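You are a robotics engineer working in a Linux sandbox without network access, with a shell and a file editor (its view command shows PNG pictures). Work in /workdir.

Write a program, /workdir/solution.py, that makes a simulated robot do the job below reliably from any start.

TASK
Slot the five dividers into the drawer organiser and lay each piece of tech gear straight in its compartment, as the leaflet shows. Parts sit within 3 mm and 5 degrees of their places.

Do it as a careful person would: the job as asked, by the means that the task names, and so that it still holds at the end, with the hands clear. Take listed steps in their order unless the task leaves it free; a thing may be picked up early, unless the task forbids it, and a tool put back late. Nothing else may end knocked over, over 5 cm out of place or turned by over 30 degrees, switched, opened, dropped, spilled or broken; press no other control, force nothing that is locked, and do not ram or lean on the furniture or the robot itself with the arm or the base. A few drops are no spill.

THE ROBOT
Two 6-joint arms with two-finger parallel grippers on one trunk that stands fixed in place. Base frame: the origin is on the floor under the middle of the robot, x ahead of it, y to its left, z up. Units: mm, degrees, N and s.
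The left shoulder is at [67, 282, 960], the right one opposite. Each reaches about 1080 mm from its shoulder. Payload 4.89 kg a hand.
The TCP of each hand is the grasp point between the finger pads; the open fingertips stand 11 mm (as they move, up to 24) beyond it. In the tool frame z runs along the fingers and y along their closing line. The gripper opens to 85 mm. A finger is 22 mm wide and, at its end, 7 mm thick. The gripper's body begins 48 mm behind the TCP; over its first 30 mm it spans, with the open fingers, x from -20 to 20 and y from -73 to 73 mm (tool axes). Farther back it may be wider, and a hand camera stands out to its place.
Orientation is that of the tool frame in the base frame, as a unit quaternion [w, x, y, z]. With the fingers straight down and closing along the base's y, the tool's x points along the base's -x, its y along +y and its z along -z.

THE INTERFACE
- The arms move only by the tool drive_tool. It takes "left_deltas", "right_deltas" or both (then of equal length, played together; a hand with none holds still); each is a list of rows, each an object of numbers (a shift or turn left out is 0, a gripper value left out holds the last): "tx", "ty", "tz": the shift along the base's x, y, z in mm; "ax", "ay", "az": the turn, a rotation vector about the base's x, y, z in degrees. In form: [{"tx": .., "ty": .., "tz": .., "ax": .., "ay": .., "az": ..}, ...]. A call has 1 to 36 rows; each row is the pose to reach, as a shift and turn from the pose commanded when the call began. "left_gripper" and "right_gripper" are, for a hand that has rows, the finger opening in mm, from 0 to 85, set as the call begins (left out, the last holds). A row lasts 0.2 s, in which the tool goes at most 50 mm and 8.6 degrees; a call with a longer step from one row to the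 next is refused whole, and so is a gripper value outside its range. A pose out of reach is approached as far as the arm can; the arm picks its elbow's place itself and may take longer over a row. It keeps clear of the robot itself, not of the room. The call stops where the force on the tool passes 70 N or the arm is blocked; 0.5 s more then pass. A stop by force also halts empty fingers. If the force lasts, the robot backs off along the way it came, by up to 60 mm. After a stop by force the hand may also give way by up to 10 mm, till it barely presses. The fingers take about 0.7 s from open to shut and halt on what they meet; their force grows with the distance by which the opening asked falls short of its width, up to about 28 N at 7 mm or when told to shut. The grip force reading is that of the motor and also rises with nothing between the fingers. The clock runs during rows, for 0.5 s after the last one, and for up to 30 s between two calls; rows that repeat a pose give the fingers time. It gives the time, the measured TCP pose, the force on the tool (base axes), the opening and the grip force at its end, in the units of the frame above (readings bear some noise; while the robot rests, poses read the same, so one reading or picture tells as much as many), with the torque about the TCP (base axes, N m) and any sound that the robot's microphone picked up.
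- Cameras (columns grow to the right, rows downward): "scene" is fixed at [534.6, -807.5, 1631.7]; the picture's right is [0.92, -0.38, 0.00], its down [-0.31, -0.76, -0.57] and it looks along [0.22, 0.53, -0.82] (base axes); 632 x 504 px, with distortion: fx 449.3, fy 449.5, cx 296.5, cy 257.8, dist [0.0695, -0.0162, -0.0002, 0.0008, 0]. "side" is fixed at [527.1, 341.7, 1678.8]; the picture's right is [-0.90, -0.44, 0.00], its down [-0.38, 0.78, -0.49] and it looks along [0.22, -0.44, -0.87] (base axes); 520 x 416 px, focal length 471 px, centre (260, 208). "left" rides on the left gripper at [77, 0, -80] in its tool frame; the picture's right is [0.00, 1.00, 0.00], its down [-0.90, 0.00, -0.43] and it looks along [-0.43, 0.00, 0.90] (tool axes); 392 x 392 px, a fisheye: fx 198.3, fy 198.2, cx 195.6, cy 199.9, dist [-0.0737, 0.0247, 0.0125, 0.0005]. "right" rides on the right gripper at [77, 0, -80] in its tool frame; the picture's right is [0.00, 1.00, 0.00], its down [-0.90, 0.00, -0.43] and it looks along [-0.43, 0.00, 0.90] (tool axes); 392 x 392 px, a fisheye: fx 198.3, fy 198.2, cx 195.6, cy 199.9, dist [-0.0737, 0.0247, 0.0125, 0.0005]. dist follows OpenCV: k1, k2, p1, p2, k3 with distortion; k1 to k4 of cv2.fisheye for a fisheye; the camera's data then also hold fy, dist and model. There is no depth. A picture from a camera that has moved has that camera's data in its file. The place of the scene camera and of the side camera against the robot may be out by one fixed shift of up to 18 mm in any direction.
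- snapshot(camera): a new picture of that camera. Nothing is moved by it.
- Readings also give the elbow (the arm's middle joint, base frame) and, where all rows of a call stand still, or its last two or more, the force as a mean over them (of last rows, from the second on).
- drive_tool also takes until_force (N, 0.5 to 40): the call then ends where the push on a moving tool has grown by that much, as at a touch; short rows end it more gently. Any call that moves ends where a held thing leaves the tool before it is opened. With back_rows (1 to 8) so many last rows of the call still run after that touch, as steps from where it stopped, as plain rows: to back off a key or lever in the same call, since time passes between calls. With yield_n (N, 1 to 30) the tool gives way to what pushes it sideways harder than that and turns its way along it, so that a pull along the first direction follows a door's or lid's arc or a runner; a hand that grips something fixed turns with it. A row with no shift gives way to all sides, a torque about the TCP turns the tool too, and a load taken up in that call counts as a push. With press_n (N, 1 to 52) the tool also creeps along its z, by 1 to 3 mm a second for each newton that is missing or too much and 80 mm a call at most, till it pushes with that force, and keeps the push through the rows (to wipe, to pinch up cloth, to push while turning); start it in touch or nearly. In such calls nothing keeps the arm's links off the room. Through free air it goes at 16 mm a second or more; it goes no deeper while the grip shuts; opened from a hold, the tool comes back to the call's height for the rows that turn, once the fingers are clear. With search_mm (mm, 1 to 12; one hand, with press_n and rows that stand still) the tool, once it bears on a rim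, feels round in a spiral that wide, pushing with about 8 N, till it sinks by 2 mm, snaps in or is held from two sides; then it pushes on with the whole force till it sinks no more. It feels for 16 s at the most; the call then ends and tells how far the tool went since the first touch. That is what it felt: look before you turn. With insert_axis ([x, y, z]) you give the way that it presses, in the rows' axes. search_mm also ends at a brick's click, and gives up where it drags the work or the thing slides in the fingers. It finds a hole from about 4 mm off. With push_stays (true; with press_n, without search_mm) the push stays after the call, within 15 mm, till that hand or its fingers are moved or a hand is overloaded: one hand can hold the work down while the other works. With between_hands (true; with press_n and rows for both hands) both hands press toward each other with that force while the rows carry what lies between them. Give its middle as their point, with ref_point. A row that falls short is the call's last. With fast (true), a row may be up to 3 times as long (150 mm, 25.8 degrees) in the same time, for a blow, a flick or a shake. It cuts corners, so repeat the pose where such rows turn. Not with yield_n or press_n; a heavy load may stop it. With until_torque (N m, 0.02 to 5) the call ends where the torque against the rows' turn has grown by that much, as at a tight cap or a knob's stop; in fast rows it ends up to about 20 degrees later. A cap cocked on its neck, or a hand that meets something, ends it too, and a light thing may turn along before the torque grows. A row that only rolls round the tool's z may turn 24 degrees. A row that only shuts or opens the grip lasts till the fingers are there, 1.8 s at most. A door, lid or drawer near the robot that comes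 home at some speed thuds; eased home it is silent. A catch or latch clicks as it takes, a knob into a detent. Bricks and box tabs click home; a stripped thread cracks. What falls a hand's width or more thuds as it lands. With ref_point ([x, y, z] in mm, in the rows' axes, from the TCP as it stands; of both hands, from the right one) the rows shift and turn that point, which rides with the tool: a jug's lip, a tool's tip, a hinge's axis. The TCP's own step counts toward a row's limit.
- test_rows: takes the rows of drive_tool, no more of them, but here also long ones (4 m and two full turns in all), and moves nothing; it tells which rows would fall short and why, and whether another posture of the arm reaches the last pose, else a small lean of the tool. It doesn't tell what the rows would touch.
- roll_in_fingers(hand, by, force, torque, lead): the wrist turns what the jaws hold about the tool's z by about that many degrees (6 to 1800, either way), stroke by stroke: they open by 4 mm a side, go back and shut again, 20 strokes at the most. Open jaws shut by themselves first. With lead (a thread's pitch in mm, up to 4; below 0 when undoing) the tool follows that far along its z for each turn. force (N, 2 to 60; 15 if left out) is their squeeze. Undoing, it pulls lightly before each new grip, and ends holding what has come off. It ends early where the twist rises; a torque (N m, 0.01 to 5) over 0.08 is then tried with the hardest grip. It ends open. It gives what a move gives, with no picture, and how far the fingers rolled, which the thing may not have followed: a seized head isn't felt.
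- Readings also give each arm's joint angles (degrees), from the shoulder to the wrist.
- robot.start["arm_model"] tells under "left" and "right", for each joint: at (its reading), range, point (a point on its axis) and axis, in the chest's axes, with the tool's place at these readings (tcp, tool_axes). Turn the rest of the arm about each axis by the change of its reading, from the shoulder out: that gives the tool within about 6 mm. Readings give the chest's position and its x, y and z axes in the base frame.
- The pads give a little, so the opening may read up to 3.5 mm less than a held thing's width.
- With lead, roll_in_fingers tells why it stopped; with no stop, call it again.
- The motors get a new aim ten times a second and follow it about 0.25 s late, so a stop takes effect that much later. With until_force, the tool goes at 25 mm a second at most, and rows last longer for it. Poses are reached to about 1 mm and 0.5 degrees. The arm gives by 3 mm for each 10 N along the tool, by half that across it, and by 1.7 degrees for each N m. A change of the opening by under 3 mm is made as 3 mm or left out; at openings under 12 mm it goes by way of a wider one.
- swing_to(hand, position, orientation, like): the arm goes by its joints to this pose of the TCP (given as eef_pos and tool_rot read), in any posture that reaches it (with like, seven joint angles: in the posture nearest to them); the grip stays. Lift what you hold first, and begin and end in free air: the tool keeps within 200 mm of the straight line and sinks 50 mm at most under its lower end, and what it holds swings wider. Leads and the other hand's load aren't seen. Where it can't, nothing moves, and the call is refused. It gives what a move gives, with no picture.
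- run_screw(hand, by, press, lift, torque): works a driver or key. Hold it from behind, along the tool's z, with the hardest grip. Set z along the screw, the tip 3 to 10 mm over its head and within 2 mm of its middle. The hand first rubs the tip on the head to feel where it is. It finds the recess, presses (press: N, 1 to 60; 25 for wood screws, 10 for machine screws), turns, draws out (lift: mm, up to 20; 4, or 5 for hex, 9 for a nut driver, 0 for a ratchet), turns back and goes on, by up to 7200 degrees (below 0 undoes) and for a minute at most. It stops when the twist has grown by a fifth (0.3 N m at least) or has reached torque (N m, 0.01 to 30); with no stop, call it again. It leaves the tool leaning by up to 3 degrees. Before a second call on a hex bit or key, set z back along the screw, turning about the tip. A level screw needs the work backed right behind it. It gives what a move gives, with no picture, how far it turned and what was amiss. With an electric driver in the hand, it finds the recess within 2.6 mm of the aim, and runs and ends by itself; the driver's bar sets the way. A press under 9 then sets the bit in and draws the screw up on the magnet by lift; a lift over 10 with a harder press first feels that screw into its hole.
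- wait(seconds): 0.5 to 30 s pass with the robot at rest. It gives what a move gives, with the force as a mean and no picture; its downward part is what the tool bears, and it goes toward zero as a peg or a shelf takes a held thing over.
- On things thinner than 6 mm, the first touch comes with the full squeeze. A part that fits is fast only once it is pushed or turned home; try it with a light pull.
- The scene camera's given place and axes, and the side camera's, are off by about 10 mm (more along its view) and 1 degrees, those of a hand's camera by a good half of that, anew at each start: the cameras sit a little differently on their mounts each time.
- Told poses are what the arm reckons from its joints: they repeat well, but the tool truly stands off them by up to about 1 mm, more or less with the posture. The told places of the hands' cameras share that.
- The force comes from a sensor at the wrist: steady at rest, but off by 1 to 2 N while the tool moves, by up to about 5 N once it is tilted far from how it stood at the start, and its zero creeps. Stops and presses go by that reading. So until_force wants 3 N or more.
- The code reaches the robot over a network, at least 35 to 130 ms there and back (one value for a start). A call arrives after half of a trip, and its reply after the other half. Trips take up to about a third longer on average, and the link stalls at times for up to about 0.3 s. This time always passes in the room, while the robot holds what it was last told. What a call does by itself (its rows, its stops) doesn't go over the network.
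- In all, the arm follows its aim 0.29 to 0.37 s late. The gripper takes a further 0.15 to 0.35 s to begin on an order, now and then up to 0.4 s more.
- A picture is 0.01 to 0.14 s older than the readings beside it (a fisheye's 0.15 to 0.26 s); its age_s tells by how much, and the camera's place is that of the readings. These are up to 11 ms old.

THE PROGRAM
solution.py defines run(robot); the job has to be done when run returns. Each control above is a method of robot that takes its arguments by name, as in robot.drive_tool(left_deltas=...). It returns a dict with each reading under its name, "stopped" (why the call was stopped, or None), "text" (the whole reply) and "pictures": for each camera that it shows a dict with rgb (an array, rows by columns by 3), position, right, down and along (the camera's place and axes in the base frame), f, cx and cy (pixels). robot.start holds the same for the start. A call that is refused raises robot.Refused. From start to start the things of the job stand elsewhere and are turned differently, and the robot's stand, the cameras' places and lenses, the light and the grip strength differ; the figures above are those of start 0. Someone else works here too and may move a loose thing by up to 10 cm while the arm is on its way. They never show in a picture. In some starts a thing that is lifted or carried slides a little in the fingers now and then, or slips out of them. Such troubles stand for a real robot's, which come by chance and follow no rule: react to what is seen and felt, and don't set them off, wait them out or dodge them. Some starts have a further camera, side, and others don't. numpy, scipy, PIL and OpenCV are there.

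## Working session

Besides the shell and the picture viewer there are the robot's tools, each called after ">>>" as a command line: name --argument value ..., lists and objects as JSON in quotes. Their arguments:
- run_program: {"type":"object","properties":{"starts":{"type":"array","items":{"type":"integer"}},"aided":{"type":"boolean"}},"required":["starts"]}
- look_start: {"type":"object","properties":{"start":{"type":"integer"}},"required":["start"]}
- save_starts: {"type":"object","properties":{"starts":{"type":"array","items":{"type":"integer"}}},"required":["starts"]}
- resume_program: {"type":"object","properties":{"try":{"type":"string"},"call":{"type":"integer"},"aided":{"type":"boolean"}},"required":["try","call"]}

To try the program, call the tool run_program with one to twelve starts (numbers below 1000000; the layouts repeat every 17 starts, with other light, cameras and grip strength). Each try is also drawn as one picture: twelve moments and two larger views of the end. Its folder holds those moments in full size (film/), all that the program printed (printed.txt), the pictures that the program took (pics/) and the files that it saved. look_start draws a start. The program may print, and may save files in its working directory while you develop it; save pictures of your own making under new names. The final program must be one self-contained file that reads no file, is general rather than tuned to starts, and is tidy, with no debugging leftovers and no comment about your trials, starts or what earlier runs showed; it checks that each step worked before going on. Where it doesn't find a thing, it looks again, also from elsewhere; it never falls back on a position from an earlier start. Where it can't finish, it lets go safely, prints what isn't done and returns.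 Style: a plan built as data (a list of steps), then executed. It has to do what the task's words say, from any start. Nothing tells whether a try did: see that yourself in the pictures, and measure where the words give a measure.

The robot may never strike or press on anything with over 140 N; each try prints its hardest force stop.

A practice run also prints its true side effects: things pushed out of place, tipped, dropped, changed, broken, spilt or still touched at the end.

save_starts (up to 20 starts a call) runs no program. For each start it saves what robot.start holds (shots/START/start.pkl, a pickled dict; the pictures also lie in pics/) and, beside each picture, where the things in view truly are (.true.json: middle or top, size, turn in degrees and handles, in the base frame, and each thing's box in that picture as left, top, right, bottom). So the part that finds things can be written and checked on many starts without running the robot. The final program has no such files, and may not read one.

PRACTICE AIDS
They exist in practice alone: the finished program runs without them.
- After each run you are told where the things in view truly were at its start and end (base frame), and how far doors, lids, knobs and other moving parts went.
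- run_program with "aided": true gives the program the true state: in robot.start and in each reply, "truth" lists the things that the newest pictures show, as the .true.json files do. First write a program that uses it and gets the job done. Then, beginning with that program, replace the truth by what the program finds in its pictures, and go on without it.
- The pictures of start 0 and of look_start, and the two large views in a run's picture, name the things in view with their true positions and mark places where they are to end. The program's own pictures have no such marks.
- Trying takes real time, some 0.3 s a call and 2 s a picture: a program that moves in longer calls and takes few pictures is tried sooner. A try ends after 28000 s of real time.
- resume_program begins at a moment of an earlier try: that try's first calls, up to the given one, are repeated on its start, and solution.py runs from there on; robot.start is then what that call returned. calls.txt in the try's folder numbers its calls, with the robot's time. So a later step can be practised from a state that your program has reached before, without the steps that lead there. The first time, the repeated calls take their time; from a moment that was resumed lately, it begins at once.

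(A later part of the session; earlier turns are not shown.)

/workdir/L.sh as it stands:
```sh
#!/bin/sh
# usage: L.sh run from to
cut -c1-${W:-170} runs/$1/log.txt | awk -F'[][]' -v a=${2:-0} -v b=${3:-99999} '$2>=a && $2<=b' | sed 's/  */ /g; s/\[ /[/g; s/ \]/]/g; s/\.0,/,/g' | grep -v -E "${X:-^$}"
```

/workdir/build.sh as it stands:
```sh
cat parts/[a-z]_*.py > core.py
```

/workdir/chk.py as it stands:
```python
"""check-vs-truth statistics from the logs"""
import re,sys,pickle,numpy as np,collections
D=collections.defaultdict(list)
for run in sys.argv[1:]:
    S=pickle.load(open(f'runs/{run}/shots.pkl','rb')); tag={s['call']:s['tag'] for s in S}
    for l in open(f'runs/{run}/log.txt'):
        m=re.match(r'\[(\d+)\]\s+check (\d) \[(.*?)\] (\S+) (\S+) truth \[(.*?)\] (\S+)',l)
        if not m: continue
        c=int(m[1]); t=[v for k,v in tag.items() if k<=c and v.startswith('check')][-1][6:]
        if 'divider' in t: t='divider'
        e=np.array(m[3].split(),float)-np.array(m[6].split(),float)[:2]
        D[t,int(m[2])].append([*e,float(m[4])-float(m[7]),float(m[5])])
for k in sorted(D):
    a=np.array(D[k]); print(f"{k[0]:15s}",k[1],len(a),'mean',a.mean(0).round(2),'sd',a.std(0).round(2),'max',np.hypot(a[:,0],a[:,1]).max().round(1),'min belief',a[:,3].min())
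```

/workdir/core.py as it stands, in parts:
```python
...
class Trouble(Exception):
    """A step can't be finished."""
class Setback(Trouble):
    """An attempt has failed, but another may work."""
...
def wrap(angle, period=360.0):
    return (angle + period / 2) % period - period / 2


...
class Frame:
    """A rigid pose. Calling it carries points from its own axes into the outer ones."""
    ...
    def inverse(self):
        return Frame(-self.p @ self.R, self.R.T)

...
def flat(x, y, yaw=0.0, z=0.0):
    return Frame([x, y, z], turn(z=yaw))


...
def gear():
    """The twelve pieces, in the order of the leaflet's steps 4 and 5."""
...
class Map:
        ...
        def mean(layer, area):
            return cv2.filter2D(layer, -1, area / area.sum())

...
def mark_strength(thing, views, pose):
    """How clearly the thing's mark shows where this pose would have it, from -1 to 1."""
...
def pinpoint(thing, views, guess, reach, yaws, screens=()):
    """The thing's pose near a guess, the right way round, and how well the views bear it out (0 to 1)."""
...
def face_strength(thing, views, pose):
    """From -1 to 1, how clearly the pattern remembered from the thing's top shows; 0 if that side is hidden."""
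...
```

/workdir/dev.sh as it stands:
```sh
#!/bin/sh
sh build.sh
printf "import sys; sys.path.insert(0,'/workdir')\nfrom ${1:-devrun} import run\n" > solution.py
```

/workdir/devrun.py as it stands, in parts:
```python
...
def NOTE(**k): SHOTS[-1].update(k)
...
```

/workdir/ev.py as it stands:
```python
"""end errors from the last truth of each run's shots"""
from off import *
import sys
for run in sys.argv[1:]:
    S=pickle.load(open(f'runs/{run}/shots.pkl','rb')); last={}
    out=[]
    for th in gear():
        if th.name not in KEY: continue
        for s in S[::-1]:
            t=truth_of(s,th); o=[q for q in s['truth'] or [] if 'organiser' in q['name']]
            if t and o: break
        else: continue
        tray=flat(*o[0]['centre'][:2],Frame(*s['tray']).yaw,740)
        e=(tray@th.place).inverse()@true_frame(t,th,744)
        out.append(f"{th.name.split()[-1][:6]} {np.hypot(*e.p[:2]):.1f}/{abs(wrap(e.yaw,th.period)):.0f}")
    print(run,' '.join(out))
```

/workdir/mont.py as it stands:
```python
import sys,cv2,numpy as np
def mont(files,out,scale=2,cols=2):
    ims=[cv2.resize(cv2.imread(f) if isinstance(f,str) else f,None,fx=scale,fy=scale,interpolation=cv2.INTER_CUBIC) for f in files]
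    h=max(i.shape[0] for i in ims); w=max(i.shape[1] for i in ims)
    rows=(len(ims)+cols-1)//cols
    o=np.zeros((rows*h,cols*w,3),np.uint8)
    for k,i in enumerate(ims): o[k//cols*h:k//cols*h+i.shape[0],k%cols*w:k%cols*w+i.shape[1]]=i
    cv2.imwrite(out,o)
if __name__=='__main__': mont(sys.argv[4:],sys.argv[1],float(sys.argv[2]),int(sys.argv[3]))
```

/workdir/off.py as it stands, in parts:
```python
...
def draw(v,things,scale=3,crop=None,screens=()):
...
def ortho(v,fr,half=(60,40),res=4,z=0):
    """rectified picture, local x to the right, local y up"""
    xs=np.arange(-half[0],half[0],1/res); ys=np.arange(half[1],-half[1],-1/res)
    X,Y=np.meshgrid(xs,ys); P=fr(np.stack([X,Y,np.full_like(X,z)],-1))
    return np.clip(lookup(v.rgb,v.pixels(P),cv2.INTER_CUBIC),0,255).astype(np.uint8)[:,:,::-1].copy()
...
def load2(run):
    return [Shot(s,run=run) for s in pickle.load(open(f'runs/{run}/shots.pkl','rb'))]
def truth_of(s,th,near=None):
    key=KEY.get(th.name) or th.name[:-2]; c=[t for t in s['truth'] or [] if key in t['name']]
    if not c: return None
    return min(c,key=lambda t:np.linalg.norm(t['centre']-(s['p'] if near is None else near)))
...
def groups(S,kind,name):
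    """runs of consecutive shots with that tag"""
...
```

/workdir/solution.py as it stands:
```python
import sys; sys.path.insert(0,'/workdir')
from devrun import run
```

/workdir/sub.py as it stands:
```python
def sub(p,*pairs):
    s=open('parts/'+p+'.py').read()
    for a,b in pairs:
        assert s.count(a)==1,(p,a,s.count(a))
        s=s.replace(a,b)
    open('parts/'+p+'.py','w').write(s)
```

View /workdir/v1.png

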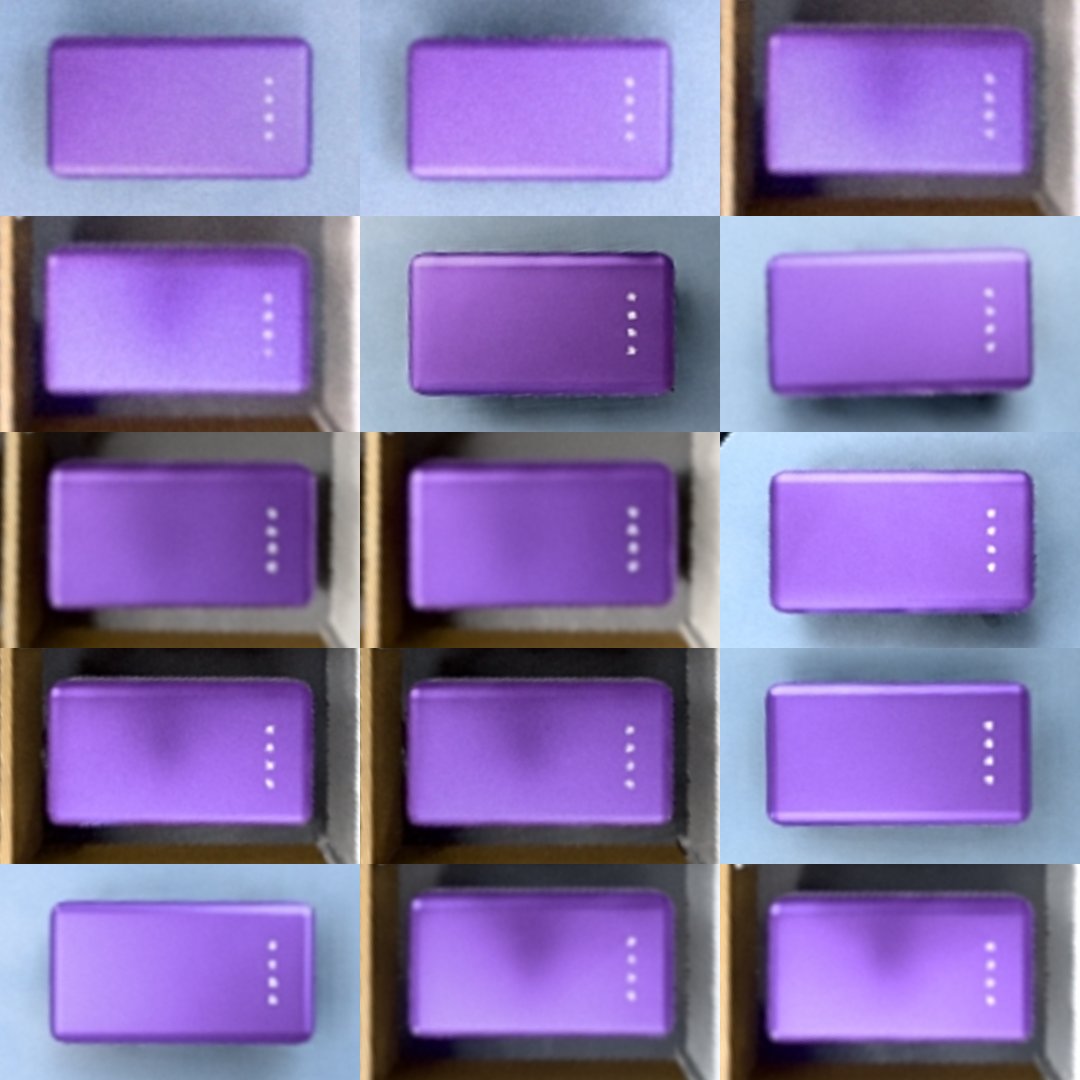

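```bash
cd /workdir && python - <<'E'
from sub import sub
sub('h_job',("wary, enough = True, 0.9 if check or thing.crest else 0.75","wary, enough = True, 0.9 if thing.crest else 0.8 if check else 0.7"))
E
cat chaos_off.json; echo '{"gear":0.35,"dividers":0.25,"from":0.15,"to":1.1,"each":1}' > chaos.json; sh dev.sh
```

```text
{"gear":0.85,"dividers":0,"from":0.3}
```

>>> run_program --starts '[3,7]' --aided true

```text
start 3: the program ran to its end; ended at 2328 s after 819 calls; force stops 0; side effects: none; picture: runs/039_start3/film.png
truly, at the start (base frame, mm): drawer organiser middle [740.0, -216.0, 757.0], turned -88.0 degrees; long divider middle [890.0, -210.0, 758.0], turned -90.0 degrees; long divider middle [914.0, -210.0, 758.0], turned -90.0 degrees; short divider middle [938.0, -210.0, 758.0], turned -90.0 degrees; short divider middle [962.0, -210.0, 758.0], turned -90.0 degrees; short divider middle [986.0, -210.0, 758.0], turned -90.0 degrees; pink travel mouse middle [646.0, -525.0, 755.0], turned -29.0 degrees; green clip microphone carton middle [790.0, 80.0, 757.0], turned -95.0 degrees; purple power bank middle [897.0, 39.0, 752.0], turned -170.0 degrees; mini shotgun microphone middle [748.0, -574.0, 757.0], turned 106.0 degrees; white watch strap carton middle [849.0, 233.0, 752.0], turned 17.0 degrees; folded red tripod middle [863.0, -566.0, 753.0], turned -136.0 degrees; blue phone clamp middle [880.0, 133.0, 756.0], turned -29.0 degrees; orange battery case middle [963.0, -517.0, 750.0], turned 125.0 degrees; grey action camera middle [808.0, -467.0, 761.0], turned -100.0 degrees; yellow card safe middle [690.0, 93.0, 750.0], turned 160.0 degrees
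truly, at the end (base frame, mm): drawer organiser middle [742.0, -217.0, 757.0], turned -88.0 degrees; long divider middle [710.0, -218.0, 758.0], turned -88.0 degrees; long divider middle [775.0, -216.0, 758.0], turned -88.0 degrees; short divider middle [740.0, -152.0, 758.0], turned -178.0 degrees; short divider middle [742.0, -218.0, 758.0], turned -178.0 degrees; short divider middle [744.0, -282.0, 758.0], turned 2.0 degrees; pink travel mouse middle [664.0, -98.0, 759.0], turned -89.0 degrees; green clip microphone carton middle [813.0, -93.0, 761.0], turned -88.0 degrees; purple power bank middle [820.0, -336.0, 756.0], turned -88.0 degrees; mini shotgun microphone middle [671.0, -342.0, 761.0], turned -88.0 degrees; white watch strap carton middle [740.0, -94.0, 756.0], turned -88.0 degrees; folded red tripod middle [746.0, -335.0, 757.0], turned -89.0 degrees; blue phone clamp middle [666.0, -188.0, 760.0], turned 1.0 degrees; orange battery case middle [817.0, -183.0, 754.0], turned -178.0 degrees; grey action camera middle [667.0, -252.0, 765.0], turned 2.0 degrees; yellow card safe middle [818.0, -247.0, 754.0], turned -178.0 degrees
long divider 2: it slipped out of the fingers
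short divider 2: it slipped out of the fingers
white carton: it slipped out of the fingers
battery case: it slipped out of the fingers
charger: it slipped out of the fingers
phone clamp: it slipped out of the fingers
earbud case: it slipped out of the fingers
tripod: it slipped out of the fingers
tripod: it slipped out of the fingers
microphone: it slipped out of the fingers
All is in place.

start 7: the program ran to its end; ended at 2453 s after 864 calls; force stops 0; side effects: none; picture: runs/039_start7/film.png
truly, at the start (base frame, mm): drawer organiser middle [712.0, -186.0, 757.0], turned -90.0 degrees; long divider middle [869.0, -220.0, 758.0], turned -93.0 degrees; long divider middle [893.0, -221.0, 758.0], turned -93.0 degrees; short divider middle [917.0, -223.0, 758.0], turned -93.0 degrees; short divider middle [941.0, -224.0, 758.0], turned -93.0 degrees; short divider middle [965.0, -226.0, 758.0], turned -93.0 degrees; pink travel mouse middle [745.0, -461.0, 755.0], turned -23.0 degrees; green clip microphone carton middle [783.0, 94.0, 757.0], turned 11.0 degrees; purple power bank middle [872.0, 194.0, 752.0], turned 106.0 degrees; mini shotgun microphone middle [860.0, -490.0, 757.0], turned -91.0 degrees; white watch strap carton middle [905.0, 65.0, 752.0], turned -179.0 degrees; folded red tripod middle [740.0, -573.0, 753.0], turned -96.0 degrees; blue phone clamp middle [654.0, 148.0, 756.0], turned 82.0 degrees; orange battery case middle [633.0, -472.0, 750.0], turned 29.0 degrees; grey action camera middle [969.0, -543.0, 761.0], turned -171.0 degrees; yellow card safe middle [693.0, 234.0, 750.0], turned -144.0 degrees
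truly, at the end (base frame, mm): drawer organiser middle [713.0, -189.0, 757.0], turned -90.0 degrees; long divider middle [681.0, -188.0, 758.0], turned -90.0 degrees; long divider middle [745.0, -189.0, 758.0], turned -90.0 degrees; short divider middle [713.0, -124.0, 758.0], turned 180.0 degrees; short divider middle [713.0, -189.0, 758.0], turned 180.0 degrees; short divider middle [712.0, -254.0, 758.0], turned 0.0 degrees; pink travel mouse middle [639.0, -66.0, 759.0], turned -90.0 degrees; green clip microphone carton middle [789.0, -68.0, 761.0], turned 90.0 degrees; purple power bank middle [788.0, -310.0, 756.0], turned -90.0 degrees; mini shotgun microphone middle [638.0, -309.0, 761.0], turned -90.0 degrees; white watch strap carton middle [713.0, -67.0, 756.0], turned 90.0 degrees; folded red tripod middle [713.0, -308.0, 757.0], turned -90.0 degrees; blue phone clamp middle [638.0, -156.0, 760.0], turned -1.0 degrees; orange battery case middle [787.0, -157.0, 754.0], turned 180.0 degrees; grey action camera middle [639.0, -219.0, 765.0], turned 0.0 degrees; yellow card safe middle [788.0, -221.0, 754.0], turned 180.0 degrees
long divider 1: it slipped out of the fingers
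short divider 3: it slipped out of the fingers
battery case: it slipped out of the fingers
charger: it seems to have been moved
phone clamp: it slipped out of the fingers
power bank: it slipped out of the fingers
microphone: it slipped out of the fingers
All is in place.
```

```bash
cd /workdir; python ev.py 039_start3 039_start7; for s in 3 7; do echo == $s; W=210 X="closed False|hover|sight|tray |narrow|release|over|shifts|down|rack|TRAY|check 2|STOP|SETBACK it sl|cost [0-2]\.. to" ./L.sh 039_start$s; done
```

```text
039_start3 carton 0.5/0 carton 1.8/0 mouse 0.9/1 case 1.0/0 clamp 0.8/1 safe 0.2/0 camera 1.3/0 bank 0.9/0 tripod 1.1/1 microp 1.0/0
039_start7 carton 0.8/0 carton 0.6/0 mouse 0.8/0 case 1.2/0 clamp 0.7/1 safe 0.4/0 camera 2.0/0 bank 1.5/0 tripod 0.6/0 microp 1.7/0
== 3
[31] right [-2.72 -3.03 11.34] [-0.67 0.04 0.27] [740.44 -216.74 739.3] 1.62 0.9953393796894484
[38] leaflet [1004.8 -219.9 739.3] -0.3 0.8137623666532284
[44] survey ['green carton', 'phone clamp', 'card safe', 'power bank'] [0, 0, None, 0, 0, 0, 'white carton [142.8 991.4 0.7] 13', None]
[75] left [3.92 1.37 4.22] [0.13 0.06 0.18] [741.62 -216.52 740.3] 1.6 0.9989707350388596
[81] survey [] [0, 0, 0, None, None, 0, 0, 0, 0, 0, 0, 0]
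[130] CHAOS drop at 4 of 6
[143] hunt [772. -216. 739.] -> [47.4 0.4 18.] [-0. 0. 1.] 92 merit 1.3 truth [0.5 -0.2 0.7] 0
[227] hunt [889. -216. 739.] -> [163. 5.7 13.1] [0. -1. -0.] 78 merit 1.22 truth [0.1 -0.6 0.2] -0 tilt 90 vs 90
[272] short divider 3 [('right', 18.9, [-89, 20, -4, 0.0], [4.5, -0.9, 35.0])] cost 3.1 to [0. -64. 4.] [0. 0. 1.]
[327] CHAOS drop at 10 of 24
[339] hunt [793. 69. 739.] -> [65.4 298.3 12.] [0. 0. 1.] -30 merit 1.47 truth [0.3 0.3 0.7] 0
[374] check 7 [-1. 1.2] 0.3 0.98 truth [-1. 1.6 0.] 0
[403] CHAOS drop at 2 of 14
[415] hunt [921. -422. 739.] -> [184.7 -236.7 10.] [-0. -0. 1.] -45 merit 1.58 truth [-0.1 0.6 0.7] 0
[444] CHAOS drop at 11 of 15
[457] hunt [731. -134. 739.] -> [-6.3 102.6 46.8] [-0. 0.01 1.] 87 merit 1.26 truth None
[485] CHAOS drop at 10 of 14
[498] hunt [697. -142. 739.] -> [-26.7 102.2 50.1] [-0.11 0.07 0.99] 10 merit 1.01 truth [-0.2 0.1 -1.4] 1 tilt 7 vs 7
[542] CHAOS drop at 17 of 35
[554] hunt [747. -447. 739.] -> [-13. -261.6 13.] [-0. 0. 1.] 138 merit 1.65 truth None
[634] hunt [841. -541. 739.] -> [105.1 -353.2 13.] [0. 0. 1.] -134 merit 1.6 truth [-0.8 0.2 0.7] 0
[642] CHAOS drop at 4 of 10
[655] hunt [789. -436. 739.] -> [63.5 -232.7 13.] [-0. -0. 1.] -111 merit 1.49 truth [-0.7 0.5 0.7] -0
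[681] CHAOS drop at 8 of 37
[693] hunt [726. -509. 739.] -> [-18.6 -299.3 17.5] [0. 0. 1.] 146 merit 1.65 truth [0.4 -0.2 1.2] -0 tilt 2 vs 0
[743] check 7 [-1. 1.2] 0.2 0.97 truth [-1. 1.6 0.] 0
[768] check 7 [0.8 0.1] -1.6 0.78 truth [0.8 0.5 -0.5] -1
[819] end, cpu 292 pictures 255 t 2328.3
== 7
[31] right [-1.59 0.4 5.4] [0.11 0.04 -0.14] [712.26 -185.91 739.6] -0.43 0.9441509508096746
[38] leaflet [1002. -161.5 739.6] -0.06 0.9241327769837693
[44] survey ['green carton', 'phone clamp', 'card safe', 'power bank'] [0, 0, 0, 0, None, 0, None, 'white carton [137.1 775.3 0.4] 0']
[75] left [6.09 -2.37 3.39] [0.29 0.33 -0.73] [710.76 -186.07 739.8] -0.47 0.9967132431081281
[81] survey [] [0, 0, None, 0, 0, 0, 0, 0, 0, None, 0, 0]
[96] CHAOS drop at 5 of 7
[109] hunt [680. -186. 740.] -> [-15.7 -4.6 32.3] [0.09 0.03 1.] -90 merit 1.18 truth [0.7 -0.5 1.1] 0 tilt 5 vs 5
[266] CHAOS drop at 6 of 20
[279] hunt [860. -237. 740.] -> [177.6 -71.2 10.4] [-0.04 1. 0.07] 68 merit 1.28 truth [-0.8 1. -0.3] 0 tilt 89 vs 86
[353] check 7 [1.7 0.1] 0.2 0.87 truth [1.6 1.4 0.] 0
[403] CHAOS drop at 2 of 13
[415] hunt [681. -374. 740.] -> [-57. -203. 16.5] [0. 1. -0.] 22 merit 1.23 truth [-1.1 -0.1 -0.1] 0 tilt 90 vs 90
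[415] battery case [('right', 60, [-68, 0, -0, 0.0], [0, 6.7, 16.7]), ('left', 53, [-0, 0, -0, 0.0], [0, 0, 27.1])] cost 9.6 to [86. 270. 0.] [0. 0. 1.]
[470] SETBACK it seems to have been moved
[482] hunt [692. 64. 740.] -> [14.4 211.3 18.] [-0. 0. 1.] -34 merit 1.65 truth None
[510] CHAOS drop at 19 of 19
[522] hunt [637. -156. 740.] -> [-74.7 33. 20.5] [0. -0. 1.] -1 merit 1.08 truth [-0.3 -1.1 -0.1] -0
[599] check 7 [1.4 1.] -0.3 0.89 truth [1.1 1.7 0.] -1
[603] power bank [('left', 64, [-74, 0, -0, 0.0], [0, 0, 26.0])] cost 3.0 to [-4. 300. 0.] [0. 0. 1.]
[609] CHAOS drop at 11 of 17
[621] hunt [748. 132. 740.] -> [47.6 341.6 12.] [0. -0. 1.] 162 merit 1.6 truth [0.7 0.9 0.4] -0
[667] CHAOS drop at 4 of 11
[679] hunt [740. -395. 740.] -> [40.7 -214.5 33.5] [-0.52 0.01 0.85] -94 merit 1.26 truth [-0.5 -0.2 1.9] -0 tilt 31 vs 31
[718] check 7 [1.9 0.4] 0.2 0.91 truth [0.8 0.6 0.] 0
[750] check 7 [-0. 0.9] -1.5 0.76 truth [-0.8 0.6 -0.5] 0
[774] check 7 [-1.1 0.3] 0.2 0.96 truth [-1.1 0.3 0.] 0 tilt 180 vs 0
[810] check 7 [0.4 0.8] -1.8 0.69 truth [-0.1 0.9 -0.5] -1
[843] check 7 [1.3 1.1] 0.1 0.85 truth [1.1 1.8 0.] 0
[864] end, cpu 269 pictures 273 t 2452.5
```

```bash
cd /workdir; grep -E "^\[415\]" runs/039_start7/log2.txt | tail -22 | cut -c1-150; W=200 ./L.sh 039_start7 395 470; cat > t38.py <<'E'
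from off import *
S=load2('039_start7'); th=[t for t in gear() if t.name=='battery case'][0]
g=groups(S,'lost',th.name)[0]; t=groups(S,'top',th.name)
c=np.array(truth_of(g[0],th)['centre'],float)
ims=[draw(s['view'],[],4,(c,45)) for s in g]+[ortho(x[0]['view'],Frame(*x[0]['pose']),(45,45),4,20) for x in t]
while len(ims)%4: ims.append(0*ims[0])
cv2.imwrite('v1.png',np.vstack([np.hstack(ims[k:k+4]) for k in range(0,len(ims),4)]))
E
python t38.py
```

```text
[415]        0.48 share 0.41 fill 0.39 marks -0.01 unreal 0.08 [ 580. -290.  779.] [0.59 0.74 0.32] 97 False
[415]        0.47 share 0.36 fill 0.50 marks -0.09 unreal 0.00 [ 657. -378.  782.] [-0.83  0.35  0.43] -34 False
[415]        0.50 share 0.44 fill 0.41 marks -0.11 unreal 0.00 [ 573. -286.  757.] [0.04 0.98 0.2 ] 70 False
[415]        0.29 share 0.30 fill 0.38 marks 0.00 unreal 0.16 [ 587. -338.  773.] [1.   0.02 0.  ] -85 False
[415]        1.11 share 0.92 fill 0.66 marks -0.08 unreal 0.00 [ 655. -391.  756.] [ 0.01 -1.   -0.01] 22 False
[415]        1.10 share 0.91 fill 0.67 marks -0.08 unreal 0.00 [ 655. -391.  756.] [-0.01  1.   -0.01] -158 False
[415]        1.18 share 0.91 fill 0.66 marks 0.00 unreal 0.00 [ 655. -391.  756.] [-0.01 -1.    0.01] -158 False
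[415]        1.18 share 0.91 fill 0.66 marks 0.00 unreal 0.00 [ 655. -391.  756.] [0.01 1.   0.01] 22 False
[415]        1.09 share 0.90 fill 0.66 marks -0.08 unreal 0.00 [ 655. -391.  756.] [ 0.01 -1.   -0.01] 22 False
[415]        1.10 share 0.91 fill 0.67 marks -0.08 unreal 0.00 [ 655. -391.  756.] [-0.01  1.   -0.01] -158 False
[415]        1.18 share 0.91 fill 0.66 marks 0.00 unreal 0.00 [ 655. -391.  756.] [-0.01 -1.    0.01] -158 False
[415]        1.17 share 0.91 fill 0.66 marks 0.00 unreal 0.00 [ 655. -391.  756.] [0.01 1.   0.01] 22 False
[415]        1.09 share 0.90 fill 0.66 marks -0.08 unreal 0.00 [ 655. -391.  756.] [ 0.01 -1.    0.  ] 22 False
[415]        1.09 share 0.90 fill 0.67 marks -0.08 unreal 0.00 [ 655. -391.  756.] [-0.01  1.    0.01] -158 False
[415]        1.17 share 0.91 fill 0.66 marks 0.00 unreal 0.00 [ 655. -391.  756.] [-0.01 -1.   -0.  ] -158 False
[415]        1.17 share 0.90 fill 0.66 marks 0.00 unreal 0.00 [ 655. -391.  756.] [ 0.01  1.   -0.  ] 22 False
[415]        1.10 share 0.91 fill 0.67 marks -0.08 unreal 0.00 [ 655. -391.  756.] [-0.  1.  0.] -158 True
[415]        1.10 share 0.91 fill 0.66 marks -0.08 unreal 0.00 [ 655. -391.  756.] [ 0. -1.  0.] 22 True
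[415]        1.17 share 0.91 fill 0.66 marks 0.00 unreal 0.00 [ 655. -391.  756.] [ 0.  1. -0.] 22 True
[415]        1.17 share 0.91 fill 0.66 marks 0.00 unreal 0.00 [ 655. -391.  756.] [-0. -1. -0.] -158 True
[415]        1.17 share 0.91 fill 0.66 marks 0.00 unreal 0.00 [ 655. -391.  756.] [ 0.  1. -0.] 22 True
[415]        1.17 share 0.91 fill 0.66 marks 0.00 unreal 0.00 [ 655. -391.  756.] [-0. -1. -0.] -158 True
[395] tray [-0.3 0.3 0.] 0.05 0.97
[395] check 2 [-0.5 0.8] -2.3 0.63 truth [-0.7 1.5 -0.5] 0
[397] sight [-0.5 1.5 0.] 1.9 0.98 0.7 truth [-1.3 -0.5 0.4] -0
[397] battery case [('right', 47, [29, 0, -0, 0.0], [0, 0, 27.1])] cost 1.0 to [75. 32. 4.] [0. 0. 1.]
[399] hover [-0.8 0.2 0.] 0.0 0.91
[401] closed False [0.2 0. 0.3] 32.7 33 37.4
[403] CHAOS drop at 2 of 13
[404] SETBACK it slipped out of the fingers
[415] tray [-0.2 -0.3 0.] -0.1 0.88
[415] hunt [681. -374. 740.] -> [-57. -203. 16.5] [0. 1. -0.] 22 merit 1.23 truth [-1.1 -0.1 -0.1] 0 tilt 90 vs 90
[415] battery case [('right', 60, [-68, 0, -0, 0.0], [0, 6.7, 16.7]), ('left', 53, [-0, 0, -0, 0.0], [0, 0, 27.1])] cost 9.6 to [86. 270. 0.] [0. 0. 1.]
[419] closed False [-0.1 -0.3 -0.1] 58.1 58.0 38.8
[426] closed False [0.2 -0. -0.] 32.7 33 39.5
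[431] down [0.6 -0.1 1.4] 32.7
[432] release 32.7 [15. 15. 15.] 36.9 0.0
[436] sight [-1.3 -0.2 0.] 0.1 0.97 0.57 truth [1.3 0.2 0.4] -0 tilt 180 vs 0
[436] battery case [('right', 47, [0, 0, -0, 0.0], [0, 0, 27.1])] cost 1.0 to [75. 32. 4.] [0. 0. 1.]
[438] hover [1.1 -0.5 0.] 0.3 0.87
[440] closed False [0.1 0.2 0.4] 32.7 33 38.9
[443] over [1. 0.6 -0.2] 0 tilt 180 vs 0 [-0. -0.1 42.6] [-0.11 -0.11 -0.22]
[443] tray [-0.2 -0.7 0.] 0.19 0.37
[453] TRAY [-0.4 -0.3 0.] -0.03 0.8
[455] over [0.5 0.5 0.5] 0 tilt 180 vs 0 [-0.3 0.1 41.9] [0.23 -0.23 0.16]
[456] down [0.3 -0.3 0.2] 32.7
[458] narrow 32.7 2.1
[459] release 32.7 [0.4 -0.6 -0.2] 34.6 0.0
[465] tray [0.4 0.1 0.] -0.09 0.93
[465] check 2 [-0.9 0.7] 0.3 0.89 truth [-0.2 0.4 0.] 0 tilt 180 vs 0
[468] sight [0.1 -0.1 0.] 0.6 0.54 0.56 truth None
[468] charger [('right', 44, [59, 0, -0, 0.0], [0, 0, 35.4])] cost 0.4 to [0. 32. 4.] [0. 0. 1.]
[470] hover [-1.7 -1.6 0.] 0.2 0.02
[470] SETBACK it seems to have been moved
```

View /workdir/v1.png

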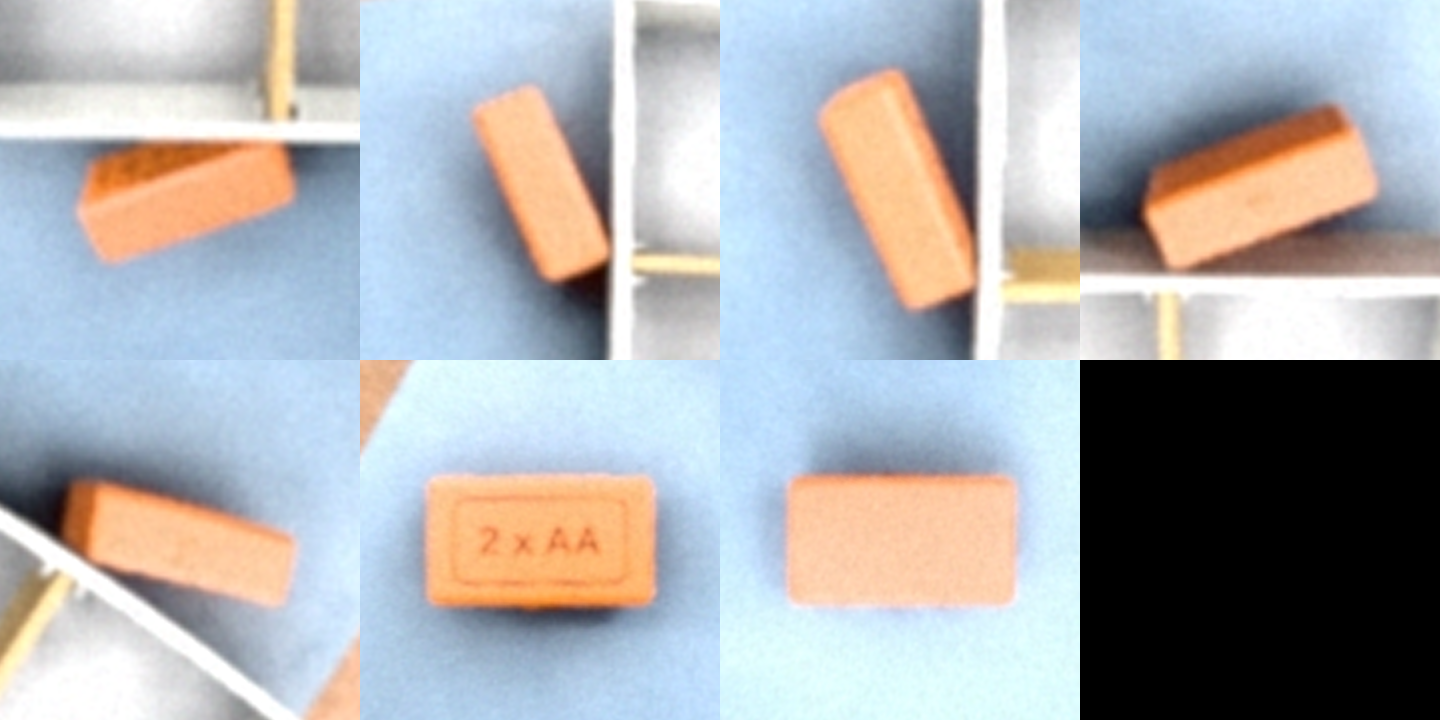

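```bash
cd /workdir && cat > t39.py <<'E'
from off import *
import sys,collections
R=collections.defaultdict(list)
def corr(thing,views,pose):
    out=[]
    for detail, shown in (top_pattern(thing, view, pose) for view in views):
        if shown.mean() > 0.6:
            powers = [np.mean(shown * a * b) for a, b in ((detail, thing.face), (detail,) * 2, (thing.face,) * 2)]
            out.append(powers[0] / np.sqrt(powers[1] * powers[2] + 0.01))
    return max(out,default=np.nan)
for run in sys.argv[1:]:
    S=load2(run)
    for th in gear():
        T=[g for g in groups(S,'top',th.name) if 'pose' in g[0]]
        if not T: continue
        th.face=np.multiply(*top_pattern(th,T[0][0]['view'],Frame(*T[0][0]['pose'])))
        R[th.name+' power'].append(np.sqrt((th.face**2).mean()))
        for g in T[1:]+groups(S,'check',th.name):
            g=[s for s in g]; n=[k for k,s in enumerate(g) if 'pose' in s]
            if not n: continue
            vs=[s['view'] for s in g[:n[0]+1]]; pose=Frame(*g[n[0]]['pose'])
            pose=pinpoint(th,vs,pose,6,(-4,0,4))[0] if g[0]['tag'][0]=='c' else pose
            R[th.name].append(max(corr(th,vs,pose@flat(0,0,y)) for y in (0,180)))
    for s in S: s.pop('view',None)
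for k,v in R.items(): print(f'{k:22s}',np.sort(np.round(v,2))[:9],'median',np.median(v).round(2),len(v))
E
python t39.py 038_start1 038_start10 038_start12 038_start16 039_start3 039_start7 $(ls runs | grep -E '^02[01]')
```

```text
green carton power     [ 9.51 10.28 10.81 14.71 14.76 14.88 15.09 16.08 16.67] median 14.82 10
green carton           [0.88 0.91 0.92 0.92 0.94 0.94 0.95 0.95 0.95] median 0.97 23
white carton power     [0.81 2.51 2.98 3.02 3.48 3.53 3.58 3.92 4.52] median 3.5 10
white carton           [0.08 0.13 0.37 0.63 0.67 0.71 0.73 0.73 0.76] median 0.78 21
mouse power            [14.54 14.83 15.96 15.97 16.02 16.06 16.28 16.75 16.91] median 16.04 10
mouse                  [0.53 0.53 0.54 0.55 0.56 0.57 0.57 0.58 0.58] median 0.58 20
battery case power     [5.25 5.46 6.34 6.69 7.14 7.2  7.55 8.24 8.89] median 7.17 10
battery case           [-0.15  0.03  0.07  0.82  0.85  0.87  0.9   0.92  0.93] median 0.93 22
charger power          [16.43 36.8  38.34 38.53 41.18 41.69 42.52 45.11 47.39] median 41.43 10
charger                [0.51 0.53 0.53 0.96 0.96 0.96 0.96 0.98 0.98] median 0.98 22
phone clamp power      [11.88 12.61 12.83 14.01 14.67 14.79 16.56 19.03 19.74] median 14.73 10
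phone clamp            [0.44 0.47 0.49 0.49 0.51 0.52 0.52 0.52 0.54] median 0.57 19
card safe power        [6.25 6.34 6.54 6.56 6.63 7.1  7.82 8.42 8.46] median 6.86 10
card safe              [0.68 0.74 0.83 0.84 0.88 0.89 0.9  0.9  0.9 ] median 0.93 22
earbud case power      [6.12 6.22 6.29 6.45 6.51 6.75 6.93 7.14 8.13] median 6.63 10
earbud case            [0.74 0.78 0.8  0.8  0.8  0.8  0.81 0.82 0.82] median 0.85 21
action camera power    [ 9.56 10.38 10.45 11.44 11.57 12.32 12.42 12.51 12.95] median 11.95 10
action camera          [0.06 0.07 0.12 0.13 0.25 0.26 0.32 0.61 0.61] median 0.63 23
power bank power       [1.99 2.   2.15 2.88 2.97 3.38 4.2  4.3  4.54] median 3.18 10
power bank             [0.37 0.51 0.52 0.54 0.55 0.56 0.6  0.62 0.65] median 0.77 27
tripod power           [10.57 10.91 11.4  11.59 11.7  11.8  11.88 14.89 15.57] median 11.75 10
tripod                 [0.15 0.16 0.27 0.27 0.28 0.28 0.33 0.35 0.35] median 0.39 22
microphone power       [10.47 10.69 10.76 11.63 11.79 11.8  12.11 12.88 13.66] median 11.8 10
microphone             [0.61 0.63 0.64 0.64 0.65 0.65 0.67 0.67 0.68] median 0.68 21
```

```bash
cd /workdir && python - <<'E'
from sub import sub
sub('c_things',("""    tried: tuple = () ""","""    tumbled: bool = False   # whether it was last found tilted or turned over
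    tried: tuple = () """))
sub('e_hunting',("""def attitudes():""","""def top_signs(thing, views, pose):
    \"\"\"From -2 to 2, how clearly the thing's pattern and mark show where this pose has its top.\"\"\"
    face = max(face_strength(thing, views, pose @ flat(0, 0, yaw)) for yaw in (0, 180))
    return face + (mark_strength(thing, views, pose) if thing.mark else 0)


def attitudes():"""),
("""        signs = [face_strength(thing, views, pose @ flat(0, 0, yaw)) for yaw in (0, 180)]
        marks = 0.15 * max(signs) + (0.15 * mark_strength(thing, views, pose) if thing.mark else 0)
""","""        marks = 0.15 * top_signs(thing, views, pose)
"""))
sub('g_job',("""        thing.pose = pose
        if thing.face is None:
            thing.face = np.multiply(*top_pattern(thing, view, pose))
""","""        self.accept(thing, [view], pose)
        face = np.multiply(*top_pattern(thing, view, pose))
        if thing.face is None and not thing.tumbled and face.std() > 1.8:
            thing.face = face

    @staticmethod
    def accept(thing, views, pose):
        \"\"\"Takes the thing to lie upright at the pose, unless it has tumbled and now doesn't show its top.\"\"\"
        thing.pose = pose
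        if thing.tumbled and top_signs(thing, views, pose) < -0.4:
            raise Setback("it lies upside down")
"""),
("""            pose = seen.inverse() @ pose
            NOTE""","""            found, pose = pose, seen.inverse() @ pose
            NOTE"""),
("""            if belief > 0.45:
                thing.pose = pose
                if tray""","""            if belief > 0.45:
                self.accept(thing, views, found)
                thing.pose = pose
                if tray"""),
("""                thing.pose = pose
                return
        raise Trouble("it wasn't found")""","""                thing.pose = pose
                thing.tumbled = not thing.upright
                return
        raise Trouble("it wasn't found")"""))
E
python - <<'E'
from sub import sub
# tidier: a plain check that leaves the pose to the caller
sub('g_job',("""        self.accept(thing, [view], pose)
        face =""","""        check_top(thing, [view], pose)
        thing.pose, face ="""),
("""
    @staticmethod
    def accept(thing, views, pose):
        \"\"\"Takes the thing to lie upright at the pose, unless it has tumbled and now doesn't show its top.\"\"\"
        thing.pose = pose
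        if thing.tumbled and top_signs(thing, views, pose) < -0.4:
            raise Setback("it lies upside down")
""",""),
("thing.pose, face = np.multiply(*top_pattern(thing, view, pose))","thing.pose, face = pose, np.multiply(*top_pattern(thing, view, pose))"),
("""            found, pose = pose, seen.inverse() @ pose
""",""),
("""                self.accept(thing, views, found)
                thing.pose = pose
""","""                check_top(thing, views, pose)
                thing.pose = seen.inverse() @ pose
"""),
("""(self.tray @ thing.place).inverse()(pose.p)[:2].round(1), round(wrap(pose.yaw - (self.tray @ thing.place).yaw, thing.period), 1)""",
 """(seen @ self.tray @ thing.place).inverse()(pose.p)[:2].round(1), round(wrap(pose.yaw - (seen @ self.tray @ thing.place).yaw, thing.period), 1)"""))
sub('e_hunting',("""def attitudes():""","""def check_top(thing, views, pose):
    \"\"\"Makes sure that a thing that has tumbled now shows its top.\"\"\"
    if thing.tumbled and top_signs(thing, views, pose) < -0.4:
        raise Setback("it lies upside down")


def attitudes():"""))
E
sh build.sh; python -m pyflakes core.py | grep -v -E "LOG|TAG|NOTE|ERR|MISS"; sed -n '/def sight/,/def miss/p;/def inspect/,/def likeliest/p' core.py; cat bed.py; cat exp9.py; cat rs.py
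```

```text
    def sight(self, thing, grasp):
        """Looks straight down on a piece of gear that stands on the table."""
        TAG("top " + thing.name)
        arm, before = grasp.arm, thing.pose
        yaw, heading = split((before @ grasp.take).R)[0], arm.posture(before @ grasp.take)[0]
        if np.linalg.norm((arm.viewpoint(before.p, 170, yaw) @ CAMERA_IN_TOOL).p[:2] - before.p[:2]) > 15:
            yaw = heading + np.copysign(140, wrap(yaw - heading))
        view, = self.views(arm, Frame(before.p), [(0, 0, 170, yaw)])
        pose, belief = pinpoint(thing, [view], before, 12, range(-9, 10, 3))
        LOG("  sight", (before.inverse() @ pose).p.round(1), round((before.inverse() @ pose).yaw, 1), round(belief, 2), round(colour_fill(thing, [view], pose), 2), "truth", ERR(thing, pose))
        NOTE(pose=(pose.p, pose.R))
        if belief < 0.45:
            raise Setback("it isn't where it was")
        check_top(thing, [view], pose)
        thing.pose, face = pose, np.multiply(*top_pattern(thing, view, pose))
        if thing.face is None and not thing.tumbled and face.std() > 1.8:
            thing.face = face

    def miss(self, thing):
    def inspect(self, thing, arm):
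        """Measures a thing in the organiser against the rim in the same pictures, from more sides if it seems off."""
        for places in (CHECK_VIEWS, CHECK_VIEWS + HUNT_VIEWS):
            TAG("check " + thing.name)
            views = self.views(arm, thing.pose, places)
            tray = self.tray_in(views)
            if tray:
                self.shift_tray(halfway(self.tray, tray))
            else:
                self.follow_tray(arm)
            seen = tray @ self.tray.inverse() if tray else Frame()
            pose, belief = settle(thing.crest, views, seen @ thing.pose) if thing.crest else \
                pinpoint(thing, views, seen @ thing.pose, 6, (-4, 0, 4), self.scene(thing).obstacles)
            NOTE(pose=(thing.pose.p, thing.pose.R))
            LOG("  check", len(views), (seen @ self.tray @ thing.place).inverse()(pose.p)[:2].round(1), round(wrap(pose.yaw - (seen @ self.tray @ thing.place).yaw, thing.period), 1), round(belief, 2), "truth", MISS(thing))
            if belief > 0.45:
                check_top(thing, views, pose)
                thing.pose = seen.inverse() @ pose
                if tray and self.miss(thing) < 0.5:
                    return
        if belief <= 0.45:
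            raise Setback("it doesn't lie as it was put")

    def likeliest(self, thing, views, spot):
"""test bed: resume 029_start1 call 476 (earbud case at the floor, gripped)"""
from rs import *
LOG=devrun.LOG
def bed(robot):
    st=pickle.load(open('/workdir/shots/1/start.pkl','rb'))
    robot.start=dict(robot.start); robot.start.setdefault('arm_model',st['arm_model']); robot.start.setdefault('chest position',st['chest position'])
    J=Job(robot); J.tray=flat(725.4,-195.9,0.9,740); J.right.mount=Frame(*pickle.load(open('/workdir/v/mount29.pkl','rb')))
    J.arms=(J.right,J.left); J.left.reaches=lambda *p:False
    J.rack=flat(878,-286,-91,744); J.leaflet=flat(1000,-200,0,740); J.busy=J.right
    for d in J.dividers: d.slot=None; d.pose=J.tray@d.place
    for th in J.gear[:7]: th.pose=J.tray@th.place
    for th,(x,y,a) in zip(J.gear[8:],((1030,-535,-107),(743,62,-179),(841,-475,95),(829,-647,97))): th.pose=flat(x,y,a,740)
    for th in J.gear: th.last=J.tray.p
    e=J.gear[7]; hold=(J.tray@e.place).inverse()@J.right.pose
    J.held=Grasp(0,hold,hold,32,J.right,40); J.right.asked=22
    return J,{t.name:t for t in J.gear}
from bed import *
import core
def push(J,th,local):
    shift=th.pose.R@np.array([*local,0.]); arm=J.right; tool=rake_pose(arm,th,shift,J.scene(th))
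    if not tool: return LOG('NO RAKE',th.name,local)
    J.travel(arm,tool.shifted(10*UP),opening=0,rest=4); arm.feel(tool.shifted(-8*UP),3)
    arm.go(arm.aim.shifted(-1.2*UP),rest=0); arm.go(arm.aim.shifted(shift),speed=0.05); arm.back_off()
    th.pose=th.pose.shifted(shift); th.last=th.pose.p
def main(robot):
    J,G=bed(robot); e=G['earbud case']; a=J.right
    J.release(e,J.tray@e.place)
    core.ATTEMPTS=6
    for name,ds in (('battery case',[(0,13)]),('earbud case',[(0,13.5)]),('card safe',[(9.5,0),(0,13.5)])):
        LOG('=====',name,ds)
        try:
            for d in ds: push(J,G[name],d)
            G[name].pose=None; J.put_in(G[name])
        except Trouble as t: LOG('TROUBLE',t)
def run(robot): devrun.run(robot,main)
"""dev: rebuild a Job on resume from a run's shots + truth"""
import devrun, core, pickle, numpy as np
from core import *
from off import KEY
core.LOG=devrun.LOG
def restore(robot,run,call,start):
    st=pickle.load(open(f'/workdir/shots/{start%17}/start.pkl','rb'))
    robot.start=dict(robot.start); robot.start.setdefault('arm_model',st['arm_model']); robot.start.setdefault('chest position',st['chest position'])
    S=[s for s in pickle.load(open(f'/workdir/runs/{run}/shots.pkl','rb')) if s['call']<=call]
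    J=Job(robot); J.tray=Frame(*S[-1]['tray'])
    for a in J.arms:
        s=[s for s in S if s['hand']==a.name][-1]; a.mount=Frame(*s['mount']); a.correct(Frame(*s['bias']))
    J.rack=J.tray@flat(160,0,-90,FLOOR); J.leaflet=flat(1003,J.tray.p[1],0,J.tray.p[2])
    for d in J.dividers: d.slot=None; d.pose=J.tray@d.place
    for th in J.gear:
        if th.name in KEY:
            t=[t for s in S for t in s['truth'] or [] if KEY[th.name] in t['name']][-1]
            th.pose=flat(*t['centre'][:2],t['yaw'],J.tray.p[2])@flat(3*(th.name=='tripod'),0)
            if J.in_tray(th.pose): th.pose=th.pose.shifted(4*UP)
    A=pickle.load(open(f'/workdir/runs/{run}/shots.pkl','rb'))
    for th in J.gear:
        if th.name not in KEY: th.pose=Frame(*[s for s in A if s['tag']=='top '+th.name and 'pose' in s][0]['pose'])
        if th.name not in KEY and any(s['tag']=='check '+th.name for s in S): th.pose=J.tray@th.place
        th.last=J.tray.p
    return J
def truth(robot,arm,*keys):
    T=robot.snapshot(camera=arm.name)['truth']
    return [(t['name'].split()[-1],np.array(t['centre']).astype(int).tolist(),int(t['yaw']),t.get('tilt')) for k in keys for t in T if k in t['name']]
python3.13: No module named pyflakes
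```

```bash
cd /workdir && echo '{"gear":0.5,"dividers":0.2,"from":0.5,"to":1.0,"each":1}' > chaos.json; sh dev.sh; python -c "import core"; cp core.py old/core_ctx8a.py
```

```text
(no output)
```

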